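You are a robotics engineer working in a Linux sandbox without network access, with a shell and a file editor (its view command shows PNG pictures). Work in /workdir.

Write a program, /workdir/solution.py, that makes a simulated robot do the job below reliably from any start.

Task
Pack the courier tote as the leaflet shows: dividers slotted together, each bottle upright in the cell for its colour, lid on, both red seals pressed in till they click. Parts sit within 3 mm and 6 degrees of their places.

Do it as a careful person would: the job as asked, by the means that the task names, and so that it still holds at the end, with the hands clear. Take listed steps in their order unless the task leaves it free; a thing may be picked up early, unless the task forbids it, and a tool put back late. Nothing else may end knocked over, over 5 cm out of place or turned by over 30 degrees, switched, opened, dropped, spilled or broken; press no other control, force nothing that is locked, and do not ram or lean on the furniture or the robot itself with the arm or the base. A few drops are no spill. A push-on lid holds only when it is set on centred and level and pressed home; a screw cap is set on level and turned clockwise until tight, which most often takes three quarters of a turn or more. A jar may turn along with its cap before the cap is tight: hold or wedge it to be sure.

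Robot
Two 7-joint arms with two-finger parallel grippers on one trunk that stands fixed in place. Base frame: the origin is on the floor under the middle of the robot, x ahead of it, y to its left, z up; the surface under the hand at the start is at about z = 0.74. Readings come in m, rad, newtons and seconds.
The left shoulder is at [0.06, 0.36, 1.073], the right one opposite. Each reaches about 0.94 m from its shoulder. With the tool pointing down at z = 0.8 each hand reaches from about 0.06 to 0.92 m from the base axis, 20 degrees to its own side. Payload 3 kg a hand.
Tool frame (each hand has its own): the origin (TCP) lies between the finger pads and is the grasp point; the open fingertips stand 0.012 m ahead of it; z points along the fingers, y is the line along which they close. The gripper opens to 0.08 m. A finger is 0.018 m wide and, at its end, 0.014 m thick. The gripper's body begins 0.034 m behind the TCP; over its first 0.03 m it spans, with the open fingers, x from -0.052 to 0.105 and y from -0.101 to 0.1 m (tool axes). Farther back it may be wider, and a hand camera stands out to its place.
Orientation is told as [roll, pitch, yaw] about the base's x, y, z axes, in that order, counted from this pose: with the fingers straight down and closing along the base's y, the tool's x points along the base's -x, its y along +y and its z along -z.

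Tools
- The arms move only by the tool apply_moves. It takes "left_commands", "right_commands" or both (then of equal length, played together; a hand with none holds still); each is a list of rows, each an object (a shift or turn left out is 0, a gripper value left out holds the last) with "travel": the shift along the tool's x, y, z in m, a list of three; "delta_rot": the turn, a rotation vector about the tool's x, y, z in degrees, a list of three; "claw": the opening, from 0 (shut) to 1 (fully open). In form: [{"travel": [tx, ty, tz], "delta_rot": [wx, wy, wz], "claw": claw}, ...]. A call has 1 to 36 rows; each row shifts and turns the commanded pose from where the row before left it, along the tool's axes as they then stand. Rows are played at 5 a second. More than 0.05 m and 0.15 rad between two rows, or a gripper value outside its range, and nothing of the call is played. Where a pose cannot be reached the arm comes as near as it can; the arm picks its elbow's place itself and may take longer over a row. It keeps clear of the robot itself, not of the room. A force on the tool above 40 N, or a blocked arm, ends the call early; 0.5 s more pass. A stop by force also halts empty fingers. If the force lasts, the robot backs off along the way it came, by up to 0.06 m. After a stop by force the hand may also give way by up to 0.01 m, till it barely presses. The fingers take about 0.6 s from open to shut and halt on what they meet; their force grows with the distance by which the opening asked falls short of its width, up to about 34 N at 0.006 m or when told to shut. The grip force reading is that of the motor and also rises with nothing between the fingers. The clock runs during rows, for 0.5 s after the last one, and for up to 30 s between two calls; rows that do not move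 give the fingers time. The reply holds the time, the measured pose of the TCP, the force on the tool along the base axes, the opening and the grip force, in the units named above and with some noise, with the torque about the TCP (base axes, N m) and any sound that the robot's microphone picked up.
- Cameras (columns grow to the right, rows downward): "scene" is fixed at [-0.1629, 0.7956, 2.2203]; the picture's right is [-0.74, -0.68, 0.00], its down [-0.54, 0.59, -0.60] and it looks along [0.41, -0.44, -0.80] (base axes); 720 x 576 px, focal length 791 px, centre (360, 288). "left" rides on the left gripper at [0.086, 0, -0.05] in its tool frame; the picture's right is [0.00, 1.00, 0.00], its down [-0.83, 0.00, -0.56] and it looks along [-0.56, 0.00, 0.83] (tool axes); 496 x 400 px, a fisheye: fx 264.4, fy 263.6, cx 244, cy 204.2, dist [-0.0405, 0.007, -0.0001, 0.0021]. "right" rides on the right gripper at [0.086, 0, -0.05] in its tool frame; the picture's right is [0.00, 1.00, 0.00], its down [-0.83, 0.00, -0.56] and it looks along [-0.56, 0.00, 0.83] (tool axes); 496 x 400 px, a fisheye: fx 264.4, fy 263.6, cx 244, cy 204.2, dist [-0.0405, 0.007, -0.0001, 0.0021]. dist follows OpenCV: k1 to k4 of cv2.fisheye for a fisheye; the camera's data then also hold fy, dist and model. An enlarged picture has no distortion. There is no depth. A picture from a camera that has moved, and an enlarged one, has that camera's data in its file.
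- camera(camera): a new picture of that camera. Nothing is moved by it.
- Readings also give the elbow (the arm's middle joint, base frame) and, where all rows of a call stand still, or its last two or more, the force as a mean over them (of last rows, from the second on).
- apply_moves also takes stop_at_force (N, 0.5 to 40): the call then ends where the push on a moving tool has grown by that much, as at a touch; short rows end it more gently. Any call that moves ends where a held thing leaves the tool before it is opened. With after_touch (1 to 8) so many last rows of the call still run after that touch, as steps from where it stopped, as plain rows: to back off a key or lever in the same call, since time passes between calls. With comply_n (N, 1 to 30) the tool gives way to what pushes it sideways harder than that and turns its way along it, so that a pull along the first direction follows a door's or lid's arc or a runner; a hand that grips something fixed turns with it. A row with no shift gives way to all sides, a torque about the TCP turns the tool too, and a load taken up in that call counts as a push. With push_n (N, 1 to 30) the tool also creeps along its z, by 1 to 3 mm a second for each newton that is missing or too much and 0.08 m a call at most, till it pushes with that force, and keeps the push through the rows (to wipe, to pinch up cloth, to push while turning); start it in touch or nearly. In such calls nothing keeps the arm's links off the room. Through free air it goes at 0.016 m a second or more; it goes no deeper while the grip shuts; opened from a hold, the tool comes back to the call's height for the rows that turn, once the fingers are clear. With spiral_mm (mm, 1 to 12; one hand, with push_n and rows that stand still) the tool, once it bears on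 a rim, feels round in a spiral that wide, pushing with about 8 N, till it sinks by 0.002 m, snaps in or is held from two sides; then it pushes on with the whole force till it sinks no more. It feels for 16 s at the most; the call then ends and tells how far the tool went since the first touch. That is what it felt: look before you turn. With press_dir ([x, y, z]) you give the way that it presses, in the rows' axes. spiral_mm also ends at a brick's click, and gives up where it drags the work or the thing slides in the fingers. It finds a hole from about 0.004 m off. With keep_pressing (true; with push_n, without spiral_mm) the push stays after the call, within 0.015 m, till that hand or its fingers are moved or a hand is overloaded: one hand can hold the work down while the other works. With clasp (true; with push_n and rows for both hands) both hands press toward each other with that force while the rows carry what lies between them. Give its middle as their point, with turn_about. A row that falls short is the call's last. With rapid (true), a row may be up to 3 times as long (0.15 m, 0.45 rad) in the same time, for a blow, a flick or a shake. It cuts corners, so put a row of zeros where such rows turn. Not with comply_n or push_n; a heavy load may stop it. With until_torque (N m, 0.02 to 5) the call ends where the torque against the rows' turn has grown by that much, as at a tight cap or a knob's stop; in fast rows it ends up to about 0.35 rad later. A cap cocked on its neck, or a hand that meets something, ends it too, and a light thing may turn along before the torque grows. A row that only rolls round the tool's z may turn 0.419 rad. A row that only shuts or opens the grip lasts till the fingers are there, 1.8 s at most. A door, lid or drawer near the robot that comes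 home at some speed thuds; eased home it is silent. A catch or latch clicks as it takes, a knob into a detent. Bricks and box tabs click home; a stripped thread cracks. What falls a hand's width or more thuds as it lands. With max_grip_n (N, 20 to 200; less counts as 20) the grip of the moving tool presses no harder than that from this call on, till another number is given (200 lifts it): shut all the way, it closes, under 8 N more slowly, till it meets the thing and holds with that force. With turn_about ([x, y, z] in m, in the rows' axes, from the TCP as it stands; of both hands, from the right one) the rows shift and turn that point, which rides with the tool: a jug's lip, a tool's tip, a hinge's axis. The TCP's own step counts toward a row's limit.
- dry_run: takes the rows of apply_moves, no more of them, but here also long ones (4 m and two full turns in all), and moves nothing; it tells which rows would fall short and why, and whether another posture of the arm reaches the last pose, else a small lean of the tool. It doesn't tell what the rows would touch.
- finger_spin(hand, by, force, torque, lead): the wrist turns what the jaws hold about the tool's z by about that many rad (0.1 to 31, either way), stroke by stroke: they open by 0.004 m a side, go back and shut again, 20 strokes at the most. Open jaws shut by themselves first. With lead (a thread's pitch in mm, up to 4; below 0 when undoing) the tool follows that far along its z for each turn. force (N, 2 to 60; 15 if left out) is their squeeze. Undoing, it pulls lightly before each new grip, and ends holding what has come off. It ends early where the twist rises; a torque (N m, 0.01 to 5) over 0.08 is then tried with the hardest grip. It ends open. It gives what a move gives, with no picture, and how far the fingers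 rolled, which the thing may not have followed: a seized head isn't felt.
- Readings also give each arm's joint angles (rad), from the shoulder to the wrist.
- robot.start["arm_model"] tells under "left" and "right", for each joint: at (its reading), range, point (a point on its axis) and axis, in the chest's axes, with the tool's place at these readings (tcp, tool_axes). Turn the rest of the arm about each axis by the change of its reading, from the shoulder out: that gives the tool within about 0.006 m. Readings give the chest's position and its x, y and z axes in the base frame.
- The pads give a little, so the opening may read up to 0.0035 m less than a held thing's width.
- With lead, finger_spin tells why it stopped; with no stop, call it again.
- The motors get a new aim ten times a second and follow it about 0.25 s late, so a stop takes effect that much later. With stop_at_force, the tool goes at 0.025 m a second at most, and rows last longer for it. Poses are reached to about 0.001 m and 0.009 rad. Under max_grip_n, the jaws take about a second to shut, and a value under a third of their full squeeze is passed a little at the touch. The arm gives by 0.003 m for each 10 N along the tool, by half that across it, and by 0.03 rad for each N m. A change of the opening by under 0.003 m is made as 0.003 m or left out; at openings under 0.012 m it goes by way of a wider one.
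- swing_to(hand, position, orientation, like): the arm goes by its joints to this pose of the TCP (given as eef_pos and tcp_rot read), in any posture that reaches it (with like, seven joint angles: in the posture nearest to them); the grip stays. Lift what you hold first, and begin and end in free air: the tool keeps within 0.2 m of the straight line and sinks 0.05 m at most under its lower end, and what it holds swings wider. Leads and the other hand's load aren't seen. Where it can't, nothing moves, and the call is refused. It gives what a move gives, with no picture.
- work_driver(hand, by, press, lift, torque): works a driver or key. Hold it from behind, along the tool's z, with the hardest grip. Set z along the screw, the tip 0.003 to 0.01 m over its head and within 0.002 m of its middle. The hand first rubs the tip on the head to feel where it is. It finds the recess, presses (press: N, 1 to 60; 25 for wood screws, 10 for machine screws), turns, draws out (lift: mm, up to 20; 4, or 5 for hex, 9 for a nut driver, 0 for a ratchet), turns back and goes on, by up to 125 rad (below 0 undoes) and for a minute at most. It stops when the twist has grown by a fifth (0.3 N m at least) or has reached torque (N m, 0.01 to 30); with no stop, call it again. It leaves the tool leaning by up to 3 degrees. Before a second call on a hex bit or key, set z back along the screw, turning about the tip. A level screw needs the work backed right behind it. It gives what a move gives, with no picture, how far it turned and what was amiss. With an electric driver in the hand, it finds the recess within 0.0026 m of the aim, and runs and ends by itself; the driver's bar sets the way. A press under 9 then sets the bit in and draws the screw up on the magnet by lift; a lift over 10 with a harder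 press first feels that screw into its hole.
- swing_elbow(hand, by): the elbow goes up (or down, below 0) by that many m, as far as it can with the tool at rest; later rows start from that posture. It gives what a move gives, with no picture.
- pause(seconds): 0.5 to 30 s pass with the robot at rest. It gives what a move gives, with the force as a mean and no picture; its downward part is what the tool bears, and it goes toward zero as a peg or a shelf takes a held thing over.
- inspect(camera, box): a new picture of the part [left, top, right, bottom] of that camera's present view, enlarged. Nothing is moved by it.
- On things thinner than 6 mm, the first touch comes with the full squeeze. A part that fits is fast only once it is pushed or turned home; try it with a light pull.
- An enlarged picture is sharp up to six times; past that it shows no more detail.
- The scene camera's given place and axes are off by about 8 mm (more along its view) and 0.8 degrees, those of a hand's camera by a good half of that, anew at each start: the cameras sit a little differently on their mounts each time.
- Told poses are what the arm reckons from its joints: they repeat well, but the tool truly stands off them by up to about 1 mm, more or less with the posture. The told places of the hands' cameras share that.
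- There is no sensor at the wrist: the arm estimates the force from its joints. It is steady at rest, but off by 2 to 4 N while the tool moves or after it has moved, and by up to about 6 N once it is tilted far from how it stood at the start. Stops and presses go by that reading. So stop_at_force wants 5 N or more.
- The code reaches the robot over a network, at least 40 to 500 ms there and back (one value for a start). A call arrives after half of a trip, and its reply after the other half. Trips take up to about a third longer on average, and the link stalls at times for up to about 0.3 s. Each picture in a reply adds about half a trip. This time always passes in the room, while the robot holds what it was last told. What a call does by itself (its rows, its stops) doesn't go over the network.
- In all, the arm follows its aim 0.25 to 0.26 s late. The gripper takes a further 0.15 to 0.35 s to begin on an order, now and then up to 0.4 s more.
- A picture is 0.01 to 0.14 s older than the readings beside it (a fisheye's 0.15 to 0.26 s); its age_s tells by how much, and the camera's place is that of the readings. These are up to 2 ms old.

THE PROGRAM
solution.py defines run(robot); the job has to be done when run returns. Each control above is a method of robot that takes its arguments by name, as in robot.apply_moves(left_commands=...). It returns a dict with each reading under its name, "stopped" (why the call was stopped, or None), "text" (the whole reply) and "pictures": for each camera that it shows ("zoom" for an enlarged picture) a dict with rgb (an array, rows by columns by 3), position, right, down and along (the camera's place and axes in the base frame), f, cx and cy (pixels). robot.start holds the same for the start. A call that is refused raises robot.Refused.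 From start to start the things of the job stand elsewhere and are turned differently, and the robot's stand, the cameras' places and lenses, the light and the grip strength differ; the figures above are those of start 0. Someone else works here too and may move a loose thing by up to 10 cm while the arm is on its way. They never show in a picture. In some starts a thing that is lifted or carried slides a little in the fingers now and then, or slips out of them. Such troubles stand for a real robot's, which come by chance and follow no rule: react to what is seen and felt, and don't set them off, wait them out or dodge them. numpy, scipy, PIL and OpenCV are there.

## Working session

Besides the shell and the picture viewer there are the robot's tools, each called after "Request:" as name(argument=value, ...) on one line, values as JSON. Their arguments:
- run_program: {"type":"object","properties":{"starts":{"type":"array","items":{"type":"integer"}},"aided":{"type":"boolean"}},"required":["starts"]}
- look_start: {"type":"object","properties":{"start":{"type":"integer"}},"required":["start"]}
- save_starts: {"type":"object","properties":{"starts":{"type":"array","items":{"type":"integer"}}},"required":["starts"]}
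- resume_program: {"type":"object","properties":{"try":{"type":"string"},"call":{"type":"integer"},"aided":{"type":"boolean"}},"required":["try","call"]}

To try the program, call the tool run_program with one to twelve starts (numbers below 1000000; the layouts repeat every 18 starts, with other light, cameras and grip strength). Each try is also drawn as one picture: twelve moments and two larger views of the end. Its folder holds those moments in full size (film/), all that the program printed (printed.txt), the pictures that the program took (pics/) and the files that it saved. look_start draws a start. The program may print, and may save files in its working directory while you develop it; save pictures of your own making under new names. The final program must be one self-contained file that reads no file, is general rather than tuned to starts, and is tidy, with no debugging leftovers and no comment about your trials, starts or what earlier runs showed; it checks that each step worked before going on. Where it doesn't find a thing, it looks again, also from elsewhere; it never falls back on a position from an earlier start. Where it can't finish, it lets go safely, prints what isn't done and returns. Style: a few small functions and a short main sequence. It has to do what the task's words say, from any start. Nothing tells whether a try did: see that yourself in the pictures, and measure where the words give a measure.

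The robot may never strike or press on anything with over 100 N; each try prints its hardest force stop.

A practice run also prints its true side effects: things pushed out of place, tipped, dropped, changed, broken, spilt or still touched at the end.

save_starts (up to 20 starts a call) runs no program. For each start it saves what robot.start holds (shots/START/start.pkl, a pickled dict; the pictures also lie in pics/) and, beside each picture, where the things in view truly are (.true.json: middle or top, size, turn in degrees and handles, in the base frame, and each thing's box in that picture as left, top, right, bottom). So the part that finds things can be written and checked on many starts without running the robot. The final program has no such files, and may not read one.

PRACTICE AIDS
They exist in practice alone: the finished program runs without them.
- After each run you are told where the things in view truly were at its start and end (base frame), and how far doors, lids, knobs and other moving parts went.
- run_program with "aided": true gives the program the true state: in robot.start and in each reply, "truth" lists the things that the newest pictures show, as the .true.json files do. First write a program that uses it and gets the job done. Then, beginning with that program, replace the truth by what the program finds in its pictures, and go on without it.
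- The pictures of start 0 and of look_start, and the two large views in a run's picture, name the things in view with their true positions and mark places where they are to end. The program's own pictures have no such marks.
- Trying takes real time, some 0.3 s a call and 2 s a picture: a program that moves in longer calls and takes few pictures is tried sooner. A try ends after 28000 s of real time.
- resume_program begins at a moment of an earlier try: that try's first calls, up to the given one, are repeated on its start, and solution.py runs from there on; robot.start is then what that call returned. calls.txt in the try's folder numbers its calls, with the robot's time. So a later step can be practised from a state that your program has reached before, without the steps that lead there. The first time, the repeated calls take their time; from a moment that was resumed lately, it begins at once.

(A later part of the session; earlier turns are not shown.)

```bash
cd /workdir; cat src/a_model.py src/c_arm.py src/dev.py
```

```text
"""Packs the courier tote: dividers, bottles, lid and seals, guided by the hand cameras."""
from contextlib import suppress
from dataclasses import dataclass, field, replace
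from functools import lru_cache
from itertools import islice, product

import cv2
import numpy as np
from scipy.ndimage import correlate1d, map_coordinates, minimum_filter1d
from scipy.optimize import least_squares
from scipy.spatial import ConvexHull
from scipy.spatial.transform import Rotation

# ------------------------------------------------------------------ geometry

MM = 0.001
TABLE = 0.74
CRUISE = TABLE + 0.21
WORK_AREA = ((0.22, 1.04), (-0.66, 0.70))
DOWN = np.diag([-1.0, 1.0, -1.0, 1.0])


def frame(at=(0, 0, 0), yaw=0.0, pitch=0.0, roll=0.0):
    pose = np.eye(4)
    pose[:3, :3] = Rotation.from_euler("xyz", [roll, pitch, yaw], degrees=True).as_matrix()
    pose[:3, 3] = at
    return pose


def nudge(six):
    """A shift and a rotation vector as a pose; also many at once."""
    pose = np.tile(np.eye(4), (*six.shape[:-1], 1, 1))
    pose[..., :3, :3] = Rotation.from_rotvec(six[..., 3:]).as_matrix()
    pose[..., :3, 3] = six[..., :3]
    return pose


def apply(pose, points):
    return np.asarray(points, float) @ pose[:3, :3].T + pose[:3, 3]


def heading(vector):
    return np.degrees(np.arctan2(vector[1], vector[0]))


def wrap(angle):
    return (angle + 180) % 360 - 180


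def mm(*values):
    return np.array(values, float) * MM


def box(x, y, z):
    """Corners of a box, from its (low, high) limits in mm."""
    return np.array(list(product(x, y, z)), float) * MM


def turned(*rings, sides=32):
    """Vertices of a solid of revolution about z, from (radius, height) pairs in mm."""
    angle = np.linspace(0, 2 * np.pi, sides, endpoint=False)
    return np.vstack([np.c_[r * np.cos(angle), r * np.sin(angle), np.full(sides, z)]
                      for r, z in rings]) * MM


# ------------------------------------------------------------------ the parts

@dataclass(eq=False)
class Shape:
    """A part as convex pieces, with what is needed to find it from above."""
    name: str
    colour: str
    pieces: list                # those that show its colour
    solid: list = None          # those that the hand has to keep off, if they differ
    screens: list = ()          # pieces of another colour that may hide some of it
    slits: list = ()            # those cut into it, each by its two ends
    heights: tuple = ()         # mm over the table at which its plan shows its colour
    plan: list = None           # the pieces that make up this plan, if not all
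    symmetry: int = 360         # degrees after which it looks the same; 0 if round
    grid: float = 4 * MM
    rest: np.ndarray = field(default_factory=frame)

    @property
    def half(self):
        """Half its length."""
        return self.pieces[0][:, 0].max()


ON_TABLE = (30 * MM, 30 * MM, 0, 0, 0, 0.3)
UNTURNED = (10 * MM, 10 * MM, 10 * MM, 0, 0, 0)
ASKEW = (30 * MM, 30 * MM, 15 * MM, 0.3, 0.3, 0.3)


@dataclass(eq=False)
class Thing:
    shape: Shape
    pose: np.ndarray
    seen: float = 0.0           # share of its outline that the pictures confirm
    spread: tuple = ON_TABLE    # how far a fit may shift it along and turn it about the base's axes

    @property
    def at(self):
        return self.pose[:3, 3]

    @property
    def yaw(self):
        return heading((self.pose @ np.linalg.inv(self.shape.rest))[:3, 0])

    @property
    def middle(self):
        corners = self.corners()
        return (corners.min(0) + corners.max(0)) / 2

    @property
    def top(self):
        return self.corners()[:, 2].max()

    def corners(self):
        return apply(self.pose, np.vstack(self.shape.pieces))


RIM, FLOOR, PITCH, HOLE_X = 98, 4, 50, 113
TABS = [box((101 * end, 124 * end), (-14.8, 14.8), (RIM - 5, RIM)) for end in (1, -1)]
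WALLS = ([box((-101, 101), (48.5 * side, 51 * side), (0, RIM)) for side in (1, -1)]
         + [box((98.5 * end, 101 * end), (-51, 51), (0, RIM)) for end in (1, -1)])
TOTE = Shape("tote", "blue", [box((-101, 101), (-51, 51), (0, RIM))] + TABS,
             WALLS + TABS + [box((-101, 101), (-51, 51), (0, FLOOR))],
             heights=(3, RIM), plan=[0], symmetry=180)
LID_LIP, LID_TOP, HANDLE_TOP = 6, 9, 27
LID = Shape("lid", "light", [box((-124, 124), (-51, 51), (LID_LIP + 1, LID_TOP)),
                             box((-35, 35), (-7, 7), (LID_TOP, HANDLE_TOP))],
            heights=(LID_TOP,), symmetry=180)
RACK_SLOTS, RACK_FLOOR, RACK_HEIGHT, DIVIDER_HEIGHT = (66, 22, -22, -66), 5, 20, 60
RACK = Shape("rack", "dark", [box((-88.5, 88.5), (-55, 55), (0, RACK_HEIGHT)),
                              box((-88.5, 29.5), (-95.5, -55), (0, RACK_HEIGHT + 6))],
             screens=[box((slot - 3, slot + 3), (-half, half), (RACK_FLOOR, RACK_FLOOR + DIVIDER_HEIGHT))
                      for slot, half in zip(RACK_SLOTS, (98, 48, 48, 48))], heights=(12,))
LONG_DIVIDER = Shape("long divider", "wood", [box((-97, 97), (-1.5, 1.5), (0, DIVIDER_HEIGHT))], symmetry=180,
                     slits=[mm((x, 0, 30), (x, 0, DIVIDER_HEIGHT)) for x in (-PITCH, 0, PITCH)])
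SHORT_DIVIDER = Shape("short divider", "wood", [box((-47, 47), (-1.5, 1.5), (0, DIVIDER_HEIGHT))], symmetry=180,
                      slits=[mm((0, 0, 0), (0, 0, 30))])
CENTRED = frame(mm(0, 0, -DIVIDER_HEIGHT / 2))      # a divider's foot, seen from its middle
TOPS = (0, LID_TOP, RACK_HEIGHT, RACK_HEIGHT + 6, RIM)      # heights at which a thing may come to lie
BOTTLE_HEIGHT = 87
BOTTLE_PIECES = [turned((19, 40), (19, 56), (9, 68)), turned((11, 69), (11, 86), (10, BOTTLE_HEIGHT))]
BACK_ROW = ("pink", "purple", "orange", "green")    # from the left; the front row is its reverse
CELLS = [(colour, frame(mm((1.5 - k) * PITCH, y, FLOOR)))
         for y, row in ((-PITCH / 2, BACK_ROW), (PITCH / 2, BACK_ROW[::-1])) for k, colour in enumerate(row)]
BOTTLES = {colour: Shape(colour + " bottle", colour, BOTTLE_PIECES, heights=(50, 68, 86), plan=[1],
                         symmetry=0, grid=2 * MM) for colour in BACK_ROW}
CAPS = {colour: replace(bottle, colour="lit " + colour, pieces=[turned((10.65, BOTTLE_HEIGHT))], plan=None,
                        heights=(FLOOR + BOTTLE_HEIGHT,), rest=frame(mm(0, 0, FLOOR)))
        for colour, bottle in BOTTLES.items()}      # all that shows well of a bottle in the tote
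FALLEN = {colour: replace(bottle, pieces=BOTTLE_PIECES + [turned((18, 0), (19, 1), (19, 11))],
                          screens=[turned((19, 12), (19, 39))], solid=[turned((19, 0), (19, 56), (11, BOTTLE_HEIGHT))],
                          heights=(19,), plan=None, symmetry=360, rest=frame(mm(44, 0, 19), pitch=-90))
          for colour, bottle in BOTTLES.items()}
SEAL_TIP = 28
SEAL = Shape("seal", "red", [turned((8, -8), (8, 8)), turned((2.5, -8), (2.5, -23), (0.9, -SEAL_TIP))],
             heights=(8,), grid=1.5 * MM, rest=frame(mm(0, 0, 8), pitch=-90))
UPENDED = replace(SEAL, heights=(16,), plan=[0], symmetry=0, rest=frame(mm(0, 0, 8), pitch=180))

# ------------------------------------------------------------------ the arms

class Trouble(Exception):
    """A step did not go as planned."""


@dataclass
class Pose:
    """Where a TCP is. At yaw 0 the camera is on the robot's side; a positive pitch raises it."""
    at: np.ndarray
    yaw: float = 0.0
    pitch: float = 0.0
    roll: float = 0.0

    @staticmethod
    def of(tool):
        roll, pitch, yaw = Rotation.from_matrix((tool @ DOWN)[:3, :3]).as_euler("xyz", degrees=True)
        return Pose(tool[:3, 3].copy(), yaw, pitch, roll)

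    def tool(self):
        return frame(self.at, self.yaw, self.pitch, self.roll) @ DOWN

    def up(self, by):
        return Pose(self.at + np.array([0, 0, by]), self.yaw, self.pitch, self.roll)

    def at_least(self, height):
        return self.up(max(0.0, height - self.at[2]))

    def numbers(self):
        return np.r_[self.at, self.yaw, self.pitch, self.roll]


def rows_through(poses, step, turn=8.0):
    """Rows that lead along straight lines from the first pose through the others."""
    rows, last = [], poses[0].tool()
    for a, b in zip(poses, poses[1:]):
        change = b.numbers() - a.numbers()
        count = np.ceil(max(np.linalg.norm(change[:3]) / step, np.linalg.norm(change[3:]) / turn))
        for share in np.arange(1, count + 1) / max(count, 1):
            numbers = a.numbers() + share * change
            tool = Pose(numbers[:3], *numbers[3:]).tool()
            delta, last = np.linalg.inv(last) @ tool, tool
            rows.append({"travel": delta[:3, 3].tolist(),
                         "delta_rot": Rotation.from_matrix(delta[:3, :3]).as_rotvec(degrees=True).tolist()})
    return rows


class Arm:
    CAMERA = mm(86, 0, -50)
    UPPER_ARM, FOREARM, STRETCH, YAW_RANGE = 0.327, 0.393, (0.22, 0.714), 148

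    def __init__(self, robot, name):
        self.robot, self.name, self.reading = robot, name, robot.start
        self.side = 1 if name == "left" else -1
        self.shoulder = np.add(robot.start["arm_model"][name]["point"][0], robot.start["chest position"])
        self.mount, self.wood, self.cruise = np.zeros(6), None, CRUISE
        self.other, self.parked, self.still = None, False, True

    def read(self, what):
        return self.reading[f"{self.name}_{what}"]

    def opening(self):
        return self.read("gripper_width")

    def pose(self):
        roll, pitch, yaw = np.degrees(self.read("tcp_rot"))
        return self.unwound(Pose(np.array(self.read("eef_pos")), yaw, pitch, roll))

    def tool(self):
        return self.pose().tool()

    def wrist(self, pose):
        """The wrist's centre at that pose, the two ends of its housing and a point of the forearm."""
        along = pose.tool()[:3, 2]
        flange = pose.at - 0.207 * along
        inward = np.cross(along, np.cross(self.shoulder - flange, along))
        inward /= np.linalg.norm(inward)
        centre, across = flange + 0.088 * inward, 0.075 * np.cross(along, inward)
        return np.array([centre, centre + across, centre - across, centre + 0.12 * (self.shoulder - centre)])

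    def stretch(self, pose):
        return np.linalg.norm(self.wrist(pose)[0] - self.shoulder)

    def bend(self, pose):
        """The sine of the angle by which the hand is bent down from the forearm's line, with the elbow up."""
        span = self.wrist(pose)[0] - self.shoulder
        length = np.linalg.norm(span)
        corner = (length ** 2 + self.FOREARM ** 2 - self.UPPER_ARM ** 2) / (2 * length * self.FOREARM)
        slope = np.degrees(np.arccos(min(corner, 1.0)) - np.arcsin(span[2] / length)) + 12
        return -pose.tool()[:3, 2] @ frame(yaw=heading(span), pitch=slope)[:3, 2]

    def middle_yaw(self, at):
        """The yaw at which the last joint is half way between its stops."""
        return heading(at - self.shoulder) - 45 * self.side

    def unwound(self, pose):
        middle = self.middle_yaw(pose.at)
        return Pose(pose.at, middle + wrap(pose.yaw - middle), pose.pitch, pose.roll)

    def reaches(self, pose):
        return (self.STRETCH[0] < self.stretch(pose) < self.STRETCH[1] and self.bend(pose) > -0.4
                and abs(pose.yaw - self.middle_yaw(pose.at)) < self.YAW_RANGE
                and np.linalg.norm((self.wrist(pose)[0] - self.other.shoulder)[:2]) > 0.25)

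    def strain(self, pose):
        """Grows as the pose nears the bounds of what the arm can do."""
        stretch, twist = self.stretch(pose), abs(pose.yaw - self.middle_yaw(pose.at))
        return (max(0.0, stretch - 0.66, 0.36 - stretch) / 0.05 + max(0.0, twist - 60) / 200
                + max(0.0, 0.15 - self.bend(pose)) * 1.5)

    def wound_up(self):
        return (np.abs(self.read("joint angles")[0:5:2]) > (1.9, 1.9, 2.3)).any()

    def route(self, start, goal):
        return [start.at_least(self.cruise), goal.at_least(self.cruise), goal]

    def can_follow(self, poses):
        self.other.park()
        rows = rows_through([self.pose()] + poses, 0.4, 40)
        try:
            text = self.robot.dry_run(**{f"{self.name}_commands": rows or [{}]})["text"]
        except self.robot.Refused:
            return False
        return "would fall short" not in text

    def play(self, rows, **options):
        """Plays the rows; tells whether something stopped them."""
        self.parked = self.still = False
        for first in range(0, len(rows), 36):
            self.reading = self.robot.apply_moves(**{f"{self.name}_commands": rows[first:first + 36]},
                                                  **options)
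            if "left the tool" in (self.reading["stopped"] or ""):
                raise Trouble("the part slipped out of the fingers")
            if self.reading["stopped"]:
                return True
        return False

    def move(self, *poses, step=45 * MM, opening=None, **options):
        """Moves through the poses; tells whether something stopped it."""
        rows = rows_through([self.pose(), *poses], step) + [{}]
        if opening is not None:
            rows[0] = dict(rows[0], claw=min(1.0, opening / 0.08))
        return self.play(rows, **options)

    def feel(self, goal, force=7.0, step=5 * MM):
        """Moves toward the goal until it touches something; tells whether it did."""
        touched = self.move(goal, step=step, stop_at_force=force)
        if "out of reach" in self.reading["text"] and np.linalg.norm(self.pose().at - goal.at) > 2 * MM:
            raise Trouble(f"the {self.name} arm fell short")
        return touched

    def swing(self, goal):
        """Goes to the goal by the joints, into a posture like the one that the arm began in."""
        self.parked = self.still = False
        self.reading = self.robot.swing_to(hand=self.name, position=goal.at.tolist(),
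                                           orientation=np.radians([goal.roll, goal.pitch, wrap(goal.yaw)]).tolist(),
                                           like=self.robot.start[f"{self.name}_joint angles"])
        note('swung', self.name, self.read("joint angles"))

    def misses(self, goal):
        return np.linalg.norm(self.pose().at - goal.at) > 0.02

    def travel(self, goal):
        """Goes to the goal over everything that stands on the table; starts afresh if it falls short."""
        self.other.park()
        stopped = self.move(*self.route(self.pose(), goal))
        note('joints', self.name, np.round(self.read("joint angles"), 1).tolist())
        if not stopped and self.misses(goal):
            self.park()
            self.swing(goal.at_least(TABLE + 0.27))
            stopped = self.move(goal)
        if stopped or self.misses(goal):
            raise Trouble(f"the {self.name} arm did not get to its place")

    def park(self):
        aside = Pose(np.array([0.40, 0.6 * self.side, TABLE + 0.3]))
        if not self.parked and not self.move(*self.route(self.pose(), aside)) and self.wound_up():
            self.swing(aside)
        self.parked = True

    def grip(self, opening):
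        self.play([{"claw": min(1.0, opening / 0.08)}])

    def look(self, points=None, margin=15 * MM):
        """A picture of everything, or an enlarged one of those points."""
        if not self.still:
            self.reading, self.still = self.robot.pause(seconds=0.6), True
        if points is None:
            return View(self.robot.camera(camera=self.name)["pictures"][self.name], self)
        local = apply(np.linalg.inv(self.tool() @ frame(self.CAMERA, 90) @ frame(roll=-34.2)), points)
        radius = np.hypot(local[:, 0], local[:, 1]) + 1e-9
        lens = self.robot.start["pictures"][self.name]
        pixels = local[:, :2] * (0.98 * lens["f"] * np.arctan2(radius, local[:, 2]) / radius)[:, None]
        pad = lens["f"] * margin / np.linalg.norm(local, axis=1).min()
        size = np.array(lens["rgb"].shape[1::-1])
        low = np.clip(pixels.min(0) + [lens["cx"], lens["cy"]] - pad, 0, size - 40)
        high = np.clip(pixels.max(0) + [lens["cx"], lens["cy"]] + pad, low + 40, size)
        reply = self.robot.inspect(camera=self.name, box=[*map(float, low), *map(float, high)])
        return View(reply["pictures"]["zoom"], self)

    def viewpoint(self, target, yaw, height, pitch=0.0, off_axis=10):
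        """A pose from which the camera, that high over the target, sees it so many degrees above its axis."""
        leans = sorted(range(-40, 41, 5), key=lambda lean: abs(lean - pitch))
        for way, lean in product(yaw + np.array([0, 30, -30, 60, -60, 90, -90]), leans):
            ahead = height * np.tan(np.radians(34 - off_axis - lean))
            camera = apply(frame(target, way), [-ahead, 0, height])
            pose = self.unwound(Pose(camera - apply(frame(yaw=way, pitch=lean) @ DOWN, self.CAMERA), way, lean))
            if self.reaches(pose) and 0.26 < self.stretch(pose) < 0.69 and self.bend(pose) > 0.1:
                return pose
        return None


# ---- development only
import pickle as _pk, time as _tm, re as _re
_LOG = []; _TR = open('trace.txt', 'w'); _S = dict(t=0, truth=[], n=0, tag='survey')
def _w(*a): print('%6.1f' % _S['t'], *a, file=_TR, flush=True)
def _r(v, k=1000, d=1): return np.round(np.asarray(v, float) * k, d).tolist()
def _p(p): return '%s y%.1f p%.1f r%.1f' % (_r(p.at), p.yaw, p.pitch, p.roll)
_vinit = View.__init__
def _vlog(self, picture, arm):
    _vinit(self, picture, arm)
    self.n = len(_LOG)
    _LOG.append(dict(pic=dict(picture, rgb=cv2.imencode('.png', picture['rgb'])[1]), hand=arm.name, tool=arm.tool(), opening=arm.opening(), mount=arm.mount.copy(), wood=arm.wood, t=_S['t'], tag=_S['tag'], truth=_S['truth']))
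View.__init__ = _vlog
def _near(at, name=None):
    c = [t for t in _S['truth'] if name is None or name in t['name']]
    if not c: return ''
    t = min(c, key=lambda t: np.linalg.norm(np.subtract(t['centre'], at)))
    return 'TRUE %s %s yaw %s tilt %s z %s' % (t['name'], _r(t['centre'], d=0), t.get('yaw'), t.get('tilt'), t.get('foot_top_z'))
def note(kind, *a):
    if kind == 'step': _S['tag'] = '%s%s' % a; _w('===== call', _S['n'], *a)
    elif kind == 'measure': _w('measure #%d' % (len(_LOG) - 1), a[0].shape.name, _r(a[1].at), 'yaw %.2f' % a[1].yaw, 'moved', _r(a[1].at - a[0].at), '%.2f' % wrap(a[1].yaw - a[0].yaw), 'seen %.2f' % a[1].seen, _near(a[1].at, a[0].shape.name))
    elif kind == 'sight':
        t = a[0]; T = [x for x in _S['truth'] if x['name'] == t.shape.name]
        _w('sight #%d' % (len(_LOG) - 1), _r(a[1], d=0), a[2], 'score %.3f' % t.seen, _r(t.middle), 'yaw %.1f tilt %.1f' % (t.yaw, np.degrees(np.arccos(t.pose[2, 2]))), 'z', _r([t.corners()[:, 2].min(), t.top]), _near(t.middle, t.shape.name))
    elif kind == 'plan': _w('plan', a[0].arm.name, a[0].thing.shape.name, 'score %.2f' % a[0].score, _p(a[1]), '->', _p(a[2]))
    elif kind in ('gripped', 'lifted', 'brought', 'released'):
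        plan = a[0]; arm = plan.arm
        th = plan.thing; v = arm.look(); part = arm.tool() @ np.linalg.inv(plan.hold.tool)
        c = Thing(th.shape, part).corners(); mid = (c.min(0) + c.max(0)) / 2
        _w(kind, '#%d' % v.n, _p(arm.pose()), 'w %.1f' % (arm.opening() * 1000), 'expect', _r(mid), 'top %.1f' % (c[:, 2].max() * 1000), _near(mid, th.shape.name))
    elif kind in ('lowered', 'pressed'): _w(kind, 'off', _r(a[0].pose().at - a[1].at), _r(a[0].pose().numbers()[3:] - a[1].numbers()[3:], 1, 2), 'F', _r(a[0].read('wrist_force'), 1))
    elif kind == 'trouble':
        for arm in a[0].arms: arm.look()
        b = a[0]; pack = lambda t: (next((k + (':' + c if c else '') for k, v in globals().items() for c, s in (v.items() if isinstance(v, dict) and k.isupper() else [('', v)]) if s is t.shape), None), t.pose, t.seen, t.spread is ASKEW)
        if b.tote: _pk.dump(([pack(t) for t in [b.tote] + b.loose], [pack(t) for t in b.seats], b.room, b.back, b.slots), open('bench%d.pkl' % _S['t'], 'wb'))
    else: _w(kind, *a)
class _Spy:
    def __init__(s, robot): s.robot = robot; s.start = robot.start; s.Refused = robot.Refused
    def __getattr__(s, name):
        def call(**k):
            r = getattr(s.robot, name)(**k); _S['n'] += 1
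            _S['t'] = r.get('time_s', _S['t'])
            if r.get('truth') and r.get('pictures'): _S['truth'] = r['truth']['things'] if isinstance(r['truth'], dict) else r['truth']
            snd = [l for l in r['text'].split('\n') if _re.search('sound|hear|click|thud|micro', l)]
            if r.get('stopped') or snd: _w('  call %d' % _S['n'], name, 'stopped:', str(r.get('stopped'))[:110], snd)
            for key in r:
                if 'out of reach' in key: _w('  call %d' % _S['n'], 'SHORT', key[:5], str(r[key])[:110], r.get(key.split()[0] + '_joint angles'))
            if name == 'dry_run' and 'would fall short' in r['text']: _w('  dry', r['text'][:150])
            for h in ('left', 'right'):
                if h + '_joint angles' in r: _S[h] = r[h + '_joint angles']
            return r
        return call
_run = run
def run(robot):
    t0 = _tm.process_time()
    try:
        _run(_Spy(robot))
    finally:
        _pk.dump(_LOG, open('log.pkl', 'wb')); print('sim %.0f s, cpu %.0f s, %d calls, %d views' % (_S['t'], _tm.process_time() - t0, _S['n'], len(_LOG)))
```

```bash
cd /workdir; cat src/b_vision.py
```

```text
# ------------------------------------------------------------------ pictures

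# log(R/G) and log(B/G) of each colour, counted from those of the table's wood
TINTS = [("wood", 0, 0), ("grey", -0.17, 0.3), ("grey", -0.33, 0.45), ("blue", -0.7, 1.0), ("blue", -0.22, 0.64),
         ("red", 0.85, 0.15), ("green", -0.9, -0.22), ("orange", 0.38, -0.58), ("purple", 0.23, 1.08),
         ("purple", 0.1, 0.76), ("pink", 0.3, 0.53)]
SHEEN = {"orange": "wood", "red": "pink"}       # what a colour may look like where it mirrors the light


def hand_pieces(opening):
    """The hand as boxes in the tool frame: fingers first, then body, camera and wrist."""
    gap = opening / MM / 2
    fingers = [box(x, (side * (gap + a), side * (gap + b)), z) for side in (1, -1)
               for x, (a, b), z in [((-9, 9), (0, 14.5), (-8, 12)), ((-10, 10), (8, 20), (-14, -8)),
                                    ((-10.5, 10.5), (11, 26), (-36, -14))]]
    return fingers + [box((-23, 23), (-103, 103), (-70, -34)), box((-30, 30), (-105, 105), (-125, -70)),
                      box((-53, -23), (-50, 50), (-85, -44)), box((-45, 45), (-45, 90), (-200, -110)),
                      box((30, 112), (-15, 15), (-100, -47))]


class View:
    """A hand camera's picture, with its colours sorted and its lens model."""

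    def __init__(self, picture, arm):
        self.lens, self.arm = picture, arm
        self.told = np.eye(4)
        axes = np.array([picture["right"], picture["down"], picture["along"]]).T
        self.told[:3, :3], self.told[:3, 3] = Rotation.from_matrix(axes).as_matrix(), picture["position"]
        self.tool = arm.tool()
        rgb = picture["rgb"].astype(np.float32)
        self.linear = (rgb / 255) ** 2.2
        soft = cv2.GaussianBlur(rgb, (0, 0), 0.8) + 4
        tint = np.log(soft[..., [0, 2]] / soft[..., 1:2])
        self.level = soft.max(2)
        self.hidden = np.zeros(self.level.shape, np.uint8)
        self.hide(self.tool, hand_pieces(arm.opening())[:6])
        if arm.wood is None:
            red, blue = tint[..., 0], tint[..., 1]
            woodlike = (red > 0) & (red < 0.45) & (blue < -0.13) & (blue > -0.75) & (self.level > 40)
            arm.wood = np.median(tint[woodlike], axis=0)
        self.kind = np.uint8(np.argmin([((tint - arm.wood - np.float32(t[1:])) ** 2).sum(2) for t in TINTS], axis=0))

    def _tinted(self, colour):
        return np.array([tint[0] == colour for tint in TINTS])[self.kind]

    def hide(self, pose, pieces):
        """Marks what lies behind those pieces as not to be seen."""
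        for piece in pieces:
            hull = cv2.convexHull(np.int32(np.clip(self.project(apply(pose, piece)), -9000, 9000)))
            cv2.fillConvexPoly(self.hidden, hull, 1)
        self.masks = {}

    def local(self, points, mount=None):
        camera = self.told @ nudge(self.arm.mount if mount is None else mount)
        return (points - camera[:3, 3]) @ camera[:3, :3]

    def project(self, points, mount=None):
        local, lens = self.local(points, mount), self.lens
        if "dist" in lens:
            radius = np.hypot(local[..., 0], local[..., 1]) + 1e-9
            angle = np.arctan2(radius, local[..., 2])
            scale = angle * np.polyval([*lens["dist"][::-1], 1], np.minimum(angle, 1.4) ** 2) / radius
        else:
            scale = 1 / np.maximum(local[..., 2], 1e-3)
        focal = [lens["f"], lens.get("fy", lens["f"])]
        return local[..., :2] * scale[..., None] * focal + [lens["cx"] - 0.5, lens["cy"] - 0.5]

    def mask(self, colour):
        """1 where the picture has that colour, 0 where it has another, NaN where the hand hides it."""
        how, _, plain = colour.rpartition(" ")
        if how == "glossy":
            return np.maximum(self.mask(plain), self.mask(SHEEN.get(plain, plain)))
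        if how == "lit":
            level = self.level * self.mask("glossy " + plain)
            brightest = cv2.dilate(np.nan_to_num(level), np.ones((int(self.lens["f"] / 20) | 1,) * 2))
            return np.clip((level / (brightest + 1) - 0.74) / 0.14, 0, 1)
        if colour not in self.masks:
            wood = self.level[self._tinted("wood")]
            level = self.level / (np.median(wood) if wood.size > 2000 else 120)
            shade = {"light": level > 0.5, "dark": level < 1.0, "blue": level < 0.5}.get(colour, False)
            found = self._tinted(colour) | self._tinted("grey") & shade
            self.masks[colour] = np.where(self.hidden, np.nan, found).astype(np.float32)
        return self.masks[colour]

    def sample(self, image, points):
        u, v = np.moveaxis(np.float32(self.project(points)), -1, 0)
        return cv2.remap(image, u, v, cv2.INTER_LINEAR, borderValue=np.nan)


# ------------------------------------------------------------------ fitting outlines

def outline(view, thing):
    """Points along the thing's silhouette (its own frame), their pixels and outward normals."""
    flats = [view.local(apply(thing.pose, piece)) for piece in [*thing.shape.pieces, *thing.shape.screens]]
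    flats = [np.float32(1000 * p[:, :2] / np.maximum(p[:, 2:], 5 * MM)) for p in flats]
    hulls = [cv2.convexHull(flat, returnPoints=False)[:, 0] for flat in flats]
    points, tangents = [], []
    for k, (piece, hull) in enumerate(zip(thing.shape.pieces, hulls)):
        others = [flats[j][hulls[j]] for j in range(len(hulls)) if j != k]
        loop = piece[np.r_[hull, hull[0]]]
        lengths = np.linalg.norm(np.diff(view.project(apply(thing.pose, loop)), axis=0), axis=1)
        count, path = int(np.clip(lengths.sum() / 5, 32, 300)), np.r_[0, lengths.cumsum()]
        marks = np.interp((np.arange(count) + 0.5) / count * path[-1], path, range(len(loop)))
        edges = np.minimum(marks.astype(int), len(hull) - 1)
        sides = np.diff(loop, axis=0)[edges]
        along = loop[edges] + (marks - edges)[:, None] * sides
        for point, side, (x, y, z) in zip(along, sides, view.local(apply(thing.pose, along))):
            if z > 5 * MM and all(cv2.pointPolygonTest(other, (1000 * x / z, 1000 * y / z), True)
                                  < -2000 / view.lens["f"] for other in others):
                points.append(point)
                tangents.append(side)
    points, tangents = np.reshape(points, (-1, 3)), np.reshape(tangents, (-1, 3))
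    pixels = view.project(apply(thing.pose, points))
    step = view.project(apply(thing.pose, points + 1e-3 * tangents)) - pixels
    step /= np.linalg.norm(step, axis=1, keepdims=True) + 1e-12
    return points, pixels, np.c_[step[:, 1], -step[:, 0]]


def profiles(image, pixels, normals, offsets, **how):
    at = pixels[:, None] + offsets[..., None] * normals[:, None]
    return map_coordinates(image, [at[..., 1], at[..., 0]], order=1, **how)


def find_edges(view, mask, pixels, normals, reach):
    """How far along each normal the colour ends, to a fraction of a pixel, and where it does."""
    offsets = np.arange(-reach - 3, reach + 3.1, 0.5)
    inside = profiles(mask, pixels, normals, offsets[None], cval=np.nan)
    drop = np.nan_to_num(correlate1d(inside, np.r_[np.ones(4), 0, 0, 0, -np.ones(4)] / 4))[:, 6:-6]
    offsets = offsets[6:-6]
    best = (correlate1d(drop, [0.25, 0.5, 0.25]) - 0.25 * np.abs(offsets) / reach).argmax(1)
    shift, window = offsets[best], np.arange(-3, 3.1, 0.25)
    for _ in range(2):
        colour = np.stack([profiles(view.linear[..., c], pixels, normals, shift[:, None] + window,
                                    mode="nearest") for c in range(3)], axis=-1)
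        outer = colour[:, -3:].mean(1, keepdims=True)
        contrast = colour[:, :3].mean(1, keepdims=True) - outer
        share = ((colour - outer) * contrast).sum(2) / ((contrast ** 2).sum(2) + 1e-12)
        shift = shift + np.clip(4.25 * (np.clip(share[:, 4:-4], -0.2, 1.2).mean(1) - 0.5), -1.5, 1.5)
    return shift, drop[np.arange(len(best)), best] > 0.65


def match_edges(view, thing, reach):
    """Pairs the outline with the picture's edges, up to reach (m) away; tells what share of it fits."""
    points, pixels, normals = outline(view, thing)
    mask = view.mask(thing.shape.colour)
    scale = view.lens["f"] / max(np.linalg.norm(view.local(thing.middle)), 0.05)
    shift, found = find_edges(view, mask, pixels, normals, np.clip(round(reach * scale), 2, 60))
    close = found & (np.abs(shift) < max(1.3, 0.47 * reach * scale))
    shown = np.isfinite(profiles(mask, pixels, normals, np.array([[-3, 3]]), cval=np.nan)).all(1)
    targets = pixels + shift[:, None] * normals
    return ((view, points[found], targets[found], normals[found]),
            close.sum() / max(shown.sum(), 0.6 * len(points), 1))


SURE = 0.5                      # share of its outline from which a thing counts as seen
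MOUNT_ERROR = np.array([5 * MM] * 3 + [0.008] * 3)


def fit(thing, views, reach=10 * MM, calibrate=False):
    """Moves the thing until its outline lies on the edges in the views.

    With calibrate, the place of the views' camera on its hand is found as well.
    """
    about = frame(thing.middle)
    start, arm = np.linalg.inv(about) @ thing.pose, views[0].arm
    spread = np.r_[thing.spread, MOUNT_ERROR * calibrate]
    if thing.shape.symmetry == 0:
        spread[5] = 0
    free = spread > 0
    value = np.r_[np.zeros(6), arm.mount][free] / spread[free]

    def unpack(value):
        full = np.zeros(12)
        full[free] = value * spread[free]
        return about @ nudge(full[:6]) @ start, full[6:] if calibrate else None

    def misses(value, matches):
        pose, mount = unpack(value)
        return np.concatenate([((view.project(apply(pose, points), mount) - targets) * normals).sum(1)
                               for view, points, targets, normals in matches] + [0.5 * value])

    for share, softness in ((1, 4.0), (0.6, 2.0), (0.3, 1.0), (0.12, 0.5)):
        matches = [match_edges(view, thing, reach * share)[0] for view in views]
        value = least_squares(misses, value, args=(matches,), loss="cauchy", f_scale=softness,
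                              max_nfev=30).x
        thing.pose, mount = unpack(value)
        if calibrate:
            arm.mount = mount
    thing.seen = np.mean(sorted(match_edges(view, thing, 1.5 * MM)[1] for view in views)[-2:])
    return thing


# ------------------------------------------------------------------ finding things

def template(shape, yaw):
    """Weights that reward the shape's colour inside its plan and punish it just outside."""
    pose = frame(yaw=yaw) @ shape.rest
    plan = [apply(pose, shape.pieces[k])[:, :2] / shape.grid for k in shape.plan or range(len(shape.pieces))]
    half = int(np.abs(np.vstack(plan)).max()) + 6
    inside = np.zeros((2 * half + 1,) * 2, np.uint8)
    for points in plan:
        cv2.fillConvexPoly(inside, cv2.convexHull(np.int32((points + half) * 16)), 1, shift=4)
    ring = cv2.dilate(inside, np.ones((9, 9))) - cv2.dilate(inside, np.ones((3, 3)))
    return np.float32(inside / inside.sum() - ring / ring.sum())


def plan_of(view, shape, lift=0):
    """A grid over the table, and where on it the view shows the shape's colour at the shape's heights."""
    x, y = np.meshgrid(*[np.arange(low, high, shape.grid) for low, high in WORK_AREA])
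    mask = view.mask(shape.colour)
    layers = [view.sample(mask, np.dstack([x, y, np.full(x.shape, TABLE + (lift + h) * MM)]))
              for h in shape.heights]
    return x, y, np.nan_to_num(np.min(layers, axis=0))


def spots(view, shape):
    """The places of all patches of the shape's colour."""
    x, y, plan = plan_of(view, shape)
    count, labels = cv2.connectedComponents(np.uint8(plan > 0.5))
    return [np.array([x[labels == k].mean(), y[labels == k].mean(), TABLE + shape.heights[0] * MM])
            for k in range(1, count) if (labels == k).sum() > 8]


def guesses(view, shape, count, lift):
    """Rough poses at which the view shows the shape's plan in its colour, best first."""
    x, y, plan = plan_of(view, shape, lift)
    left, top, width, height = cv2.boundingRect(np.uint8(plan > 0.5))
    x, y, plan = (grid[max(top - 9, 0):top + height + 9, max(left - 9, 0):left + width + 9] for grid in (x, y, plan))
    yaws = np.arange(0, shape.symmetry or 1, 4 if shape.grid > 3 * MM else 15)
    scores = np.array([cv2.filter2D(plan, -1, template(shape, yaw), borderType=cv2.BORDER_CONSTANT)
                       for yaw in yaws])
    best, apart = scores.max(0), np.ptp(np.vstack(shape.pieces), axis=0)[:2].max() * 0.6
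    for _ in range(count):
        cell = np.unravel_index(best.argmax(), best.shape)
        if best[cell] < 0.3:
            return
        at = (x[cell], y[cell], TABLE + lift * MM)
        yield Thing(shape, frame(at, yaws[scores[:, cell[0], cell[1]].argmax()]) @ shape.rest)
        best[np.hypot(x - at[0], y - at[1]) < max(apart, 0.02)] = 0


def distinct(things, apart):
    kept = []
    for thing in sorted(things, key=lambda t: -t.seen):
        if all(np.linalg.norm((thing.middle - other.middle)[:2]) > apart for other in kept):
            kept.append(thing)
    return kept


def votes(views, colour, points):
    """For each point, the share of the views that show the colour there."""
    shown = np.array([view.sample(view.mask(colour), points[:, None])[:, 0] for view in views])
    return np.nansum(shown, axis=0) / np.maximum(np.isfinite(shown).sum(0), 2)


def coloured(thing, views):
    """Where an outline alone may mislead: whether the views also agree on the colours inside it."""
    shape = thing.shape
    cores, labels = ([apply(thing.pose, piece.mean(0)) for piece in pieces] for pieces in (shape.pieces, shape.screens))
    if shape in FALLEN.values() and votes(views, shape.colour, labels + mm(0, 0, 15))[0] > 0.2:
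        return False
    vague = thing.spread is ASKEW or shape in CAPS.values()
    return not vague or votes(views, shape.colour, np.array(cores)).mean() > 0.45


def detect(views, shape, count=1, lift=0, spread=ON_TABLE):
    """The things of that shape, about lift mm over the table, whose outline the views confirm; best seen first."""
    found = [fit(replace(guess, spread=spread), [view]) for view in views
             for guess in guesses(view, shape, count + 1, lift)]
    found = [fit(thing, views, 4 * MM) for thing in distinct(found, 0.015)[:count + 3]]
    return distinct([thing for thing in found if thing.seen > SURE and coloured(thing, views)], 0.03)[:count]


def tumbled(views, colour, space):
    """The bottle of that colour, if any, that reaches into the space (a cloud of points) at any slant."""
    blob = space[votes(views, colour, space) > 0.85]
    if len(blob) < 5:
        return []
    tries = [Thing(FALLEN[colour], frame(blob.mean(0), yaw, -tilt) @ frame(mm(0, 0, -58)), spread=ASKEW)
             for yaw in range(0, 360, 45) for tilt in (40, 80)]
    best = max((fit(fit(guess, views, 16 * MM), views, 5 * MM) for guess in tries),
               key=lambda thing: sum(match_edges(view, thing, 1.5 * MM)[1] for view in views))
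    axis = best.pose[:3, 2]
    tilt = np.degrees(np.arccos(axis[2]))
    best.shape, best.pose = (BOTTLES if tilt < 40 else FALLEN)[colour], frame(best.at, heading(-axis), -tilt)
    return [best] if best.seen > 0.65 and best.top > space[:, 2].min() else []


# ------------------------------------------------------------------ finding a fallen divider

WAYS = 12                       # directions into which edges are sorted


def nearness(view, things):
    """For each pixel of an enlarged view, the inverse depth at which it meets the table or one of those things."""
    camera, lens = view.told @ nudge(view.arm.mount), view.lens
    v, u = np.indices(view.level.shape) + 0.5
    rays = np.dstack([(u - lens["cx"]) / lens["f"], (v - lens["cy"]) / lens["f"], np.ones(u.shape)])
    near = rays @ camera[2, :3] / (TABLE - camera[2, 3])
    for thing in things:
        local = np.linalg.inv(thing.pose) @ camera
        for piece in thing.shape.solid or thing.shape.pieces:
            ends = [(corner - local[:3, 3]) / (rays @ local[:3, :3].T) for corner in (piece.min(0), piece.max(0))]
            enter, leave = np.minimum(*ends).max(2), np.maximum(*ends).min(2)
            near = np.maximum(near, (enter < leave) / enter)
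    return np.float32(near)


def faint_edges(view):
    """For each direction, how clearly (0 to 1) a straight edge runs through each pixel."""
    u, v = np.meshgrid(*[np.arange(-14, 15.0)] * 2)
    steps = []
    for angle in np.arange(WAYS) * np.pi / WAYS:
        along, across = u * np.cos(angle) + v * np.sin(angle), v * np.cos(angle) - u * np.sin(angle)
        step = cv2.filter2D(np.float32(view.lens["rgb"]), -1, across * np.exp(-along ** 2 / 72 - across ** 2 / 3))
        steps.append(cv2.morphologyEx(np.linalg.norm(step, axis=2), cv2.MORPH_TOPHAT, np.ones((7, 7))))
    steps = np.array(steps)
    edges = np.clip(steps / np.median(steps) / 3.5 - 1, 0, 1)
    edges *= steps > 0.75 * cv2.dilate(steps.max(0), np.ones((3, 3)))
    return np.maximum(edges, 0.7 * np.maximum(np.roll(edges, 1, 0), np.roll(edges, -1, 0)))


class Evidence:
    """What an enlarged view says for or against a divider, which has the table's colour."""

    def __init__(self, view, known):
        self.view, self.near, self.layers = view, nearness(view, known), {}
        wood = cv2.dilate(np.nan_to_num(view.mask("wood")), np.ones((5, 5)))
        unlike = self.near > nearness(view, [thing for thing in known if thing.shape.colour == "wood"])
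        explained = cv2.dilate(np.abs(cv2.Laplacian(1 / self.near, -1)), np.ones((5, 5))) > 3 * MM
        self.face = wood * (1 + 0.4 * cv2.erode(np.float32(unlike), np.ones((9, 9)))) - 1
        self.edges = np.float16(np.minimum(faint_edges(view) * wood, 1 - 0.75 * np.float32(explained)) - 0.2)
        self.near[view.hidden > 0] = self.near[[0, -1]] = self.near[:, [0, -1]] = 1 / MM

    def blurred(self, blur):
        """The maps of the edges and, last, of the face, made to allow for a miss by that much (m)."""
        if blur not in self.layers:
            size = blur * self.view.lens["f"] * np.median(self.near)
            layers = [cv2.dilate(np.float32(edges), np.ones((int(size) | 1,) * 2)) for edges in self.edges]
            self.layers = {blur: np.float16([cv2.GaussianBlur(layer, (0, 0), size / 2)
                                             for layer in layers + [self.face]])}
        return self.layers[blur]

    def weigh(self, poses, lines, blur):
        """For each pose, the evidence along the lines, and how many of them are in sight."""
        normal, sight = poses[:, :3, 1], self.view.told[:3, 3] - poses[:, :3, 3]
        facing = (normal * sight).sum(1, keepdims=True) / np.linalg.norm(sight, axis=1, keepdims=True)
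        face = poses[:, :3, 3] + 1.5 * MM * np.sign(facing) * normal
        ends = np.einsum("nij,lej->enli", poses[:, :3, :3], lines, optimize=True) + face[:, None]
        first, last = np.concatenate([self.view.project(ends) + 0.5, 1 / self.view.local(ends)[..., 2:]], axis=3)
        layer = np.int32(np.round(np.angle((last - first) @ [1, 1j, 0]) * WAYS / np.pi)) % WAYS
        layer[:, -2:] = WAYS
        u, v, near = np.moveaxis(first + np.multiply.outer(np.linspace(0.1, 0.9, 5), last - first), 3, 0)
        pixel = np.int32(v).clip(0, self.near.shape[0] - 1), np.int32(u).clip(0, self.near.shape[1] - 1)
        weight = np.minimum(0.25 + 3 * np.abs(facing), 1) * (1 / near < 1 / self.near[pixel] + 3 * MM + blur)
        return (weight * self.blurred(blur)[(layer, *pixel)]).mean(0).sum(1), weight.mean(0)[:, :-2].sum(1)


def rate(poses, shape, clues, blur):
    """How well a divider, with its middle at each of those poses, fits the views."""
    (left, _, _), (right, _, top) = shape.pieces[0].min(0), shape.pieces[0].max(0)
    corners = np.array([(left, 0, 0), (right, 0, 0), (right, 0, top), (left, 0, top)])
    inside = [[(left, 0, share * top), (0.8 * right, 0, share * top)] for share in (0.2, 0.8)]
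    lines = np.array([corners[[k, k - 1]] for k in range(4)] + shape.slits + inside) - corners.mean(0)
    total, shown = np.sum([clue.weigh(poses, lines, blur) for clue in clues], axis=0)
    return total / (shown + 5 * len(clues)) - (poses[:, 2, 3] < TABLE + np.abs(poses[:, 2, :3] * lines[0, 0]).sum(1))


def scatter(shape, around, reach, random, count=10000):
    """Poses by chance for the middle of a divider that has come to rest within reach of a point."""
    angles = random.uniform(-180, 180, (count, 3))
    angles[:, 1] = random.normal(0, 20, count) * (random.random(count) < 0.6) + 90 * (random.random(count) < 0.1)
    angles[::4, 0] = 90 * random.integers(0, 4, count // 4)
    poses = nudge(np.c_[around + random.uniform(-reach, reach, (count, 3)),
                        Rotation.from_euler("xyz", angles, degrees=True).as_rotvec()])
    lifts = random.choice(mm(1, 1, 1, 6, 12, 20, 20, 40, 55, 65, 72, 80, RIM), count)
    poses[:, 2, 3] = TABLE + lifts + np.abs(poses[:, 2, :3]) @ np.ptp(shape.pieces[0], axis=0) / 2
    return poses


def likeliest(shape, clues, around, reach):
    """The divider that fits the views best: many guesses, of which ever fewer are bettered ever more finely."""
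    def best(poses, count, blur):
        scores = rate(poses, shape, clues, blur)
        order = np.argsort(-scores)[:count]
        return poses[order], scores[order]

    random, batches = np.random.default_rng(round(np.abs(around).sum() / MM)), int(4000 * reach ** 2)
    poses = np.vstack([best(scatter(shape, around, reach, random), 7000 // batches, 9 * MM)[0] for _ in range(batches)])
    for blur, keep, rounds in ((9 * MM, 6000, 30), (5 * MM, 2000, 30), (2.5 * MM, 400, 200), (1.2 * MM, 60, 400)):
        poses, scores = best(poses, keep, blur)
        for k in range(rounds):
            steps = random.normal(size=(keep, 6)) * random.uniform(0.1, 1, (keep, 1)) * [1, 1, 1, 35, 20, 20]
            tries = poses @ nudge(blur * steps) @ frame(roll=180 * (k % 5 == 4))
            rated = rate(tries, shape, clues, blur)
            poses[rated > scores], scores = tries[rated > scores], np.maximum(rated, scores)
    return Thing(shape, poses[scores.argmax()] @ CENTRED, scores.max(), ASKEW)
```

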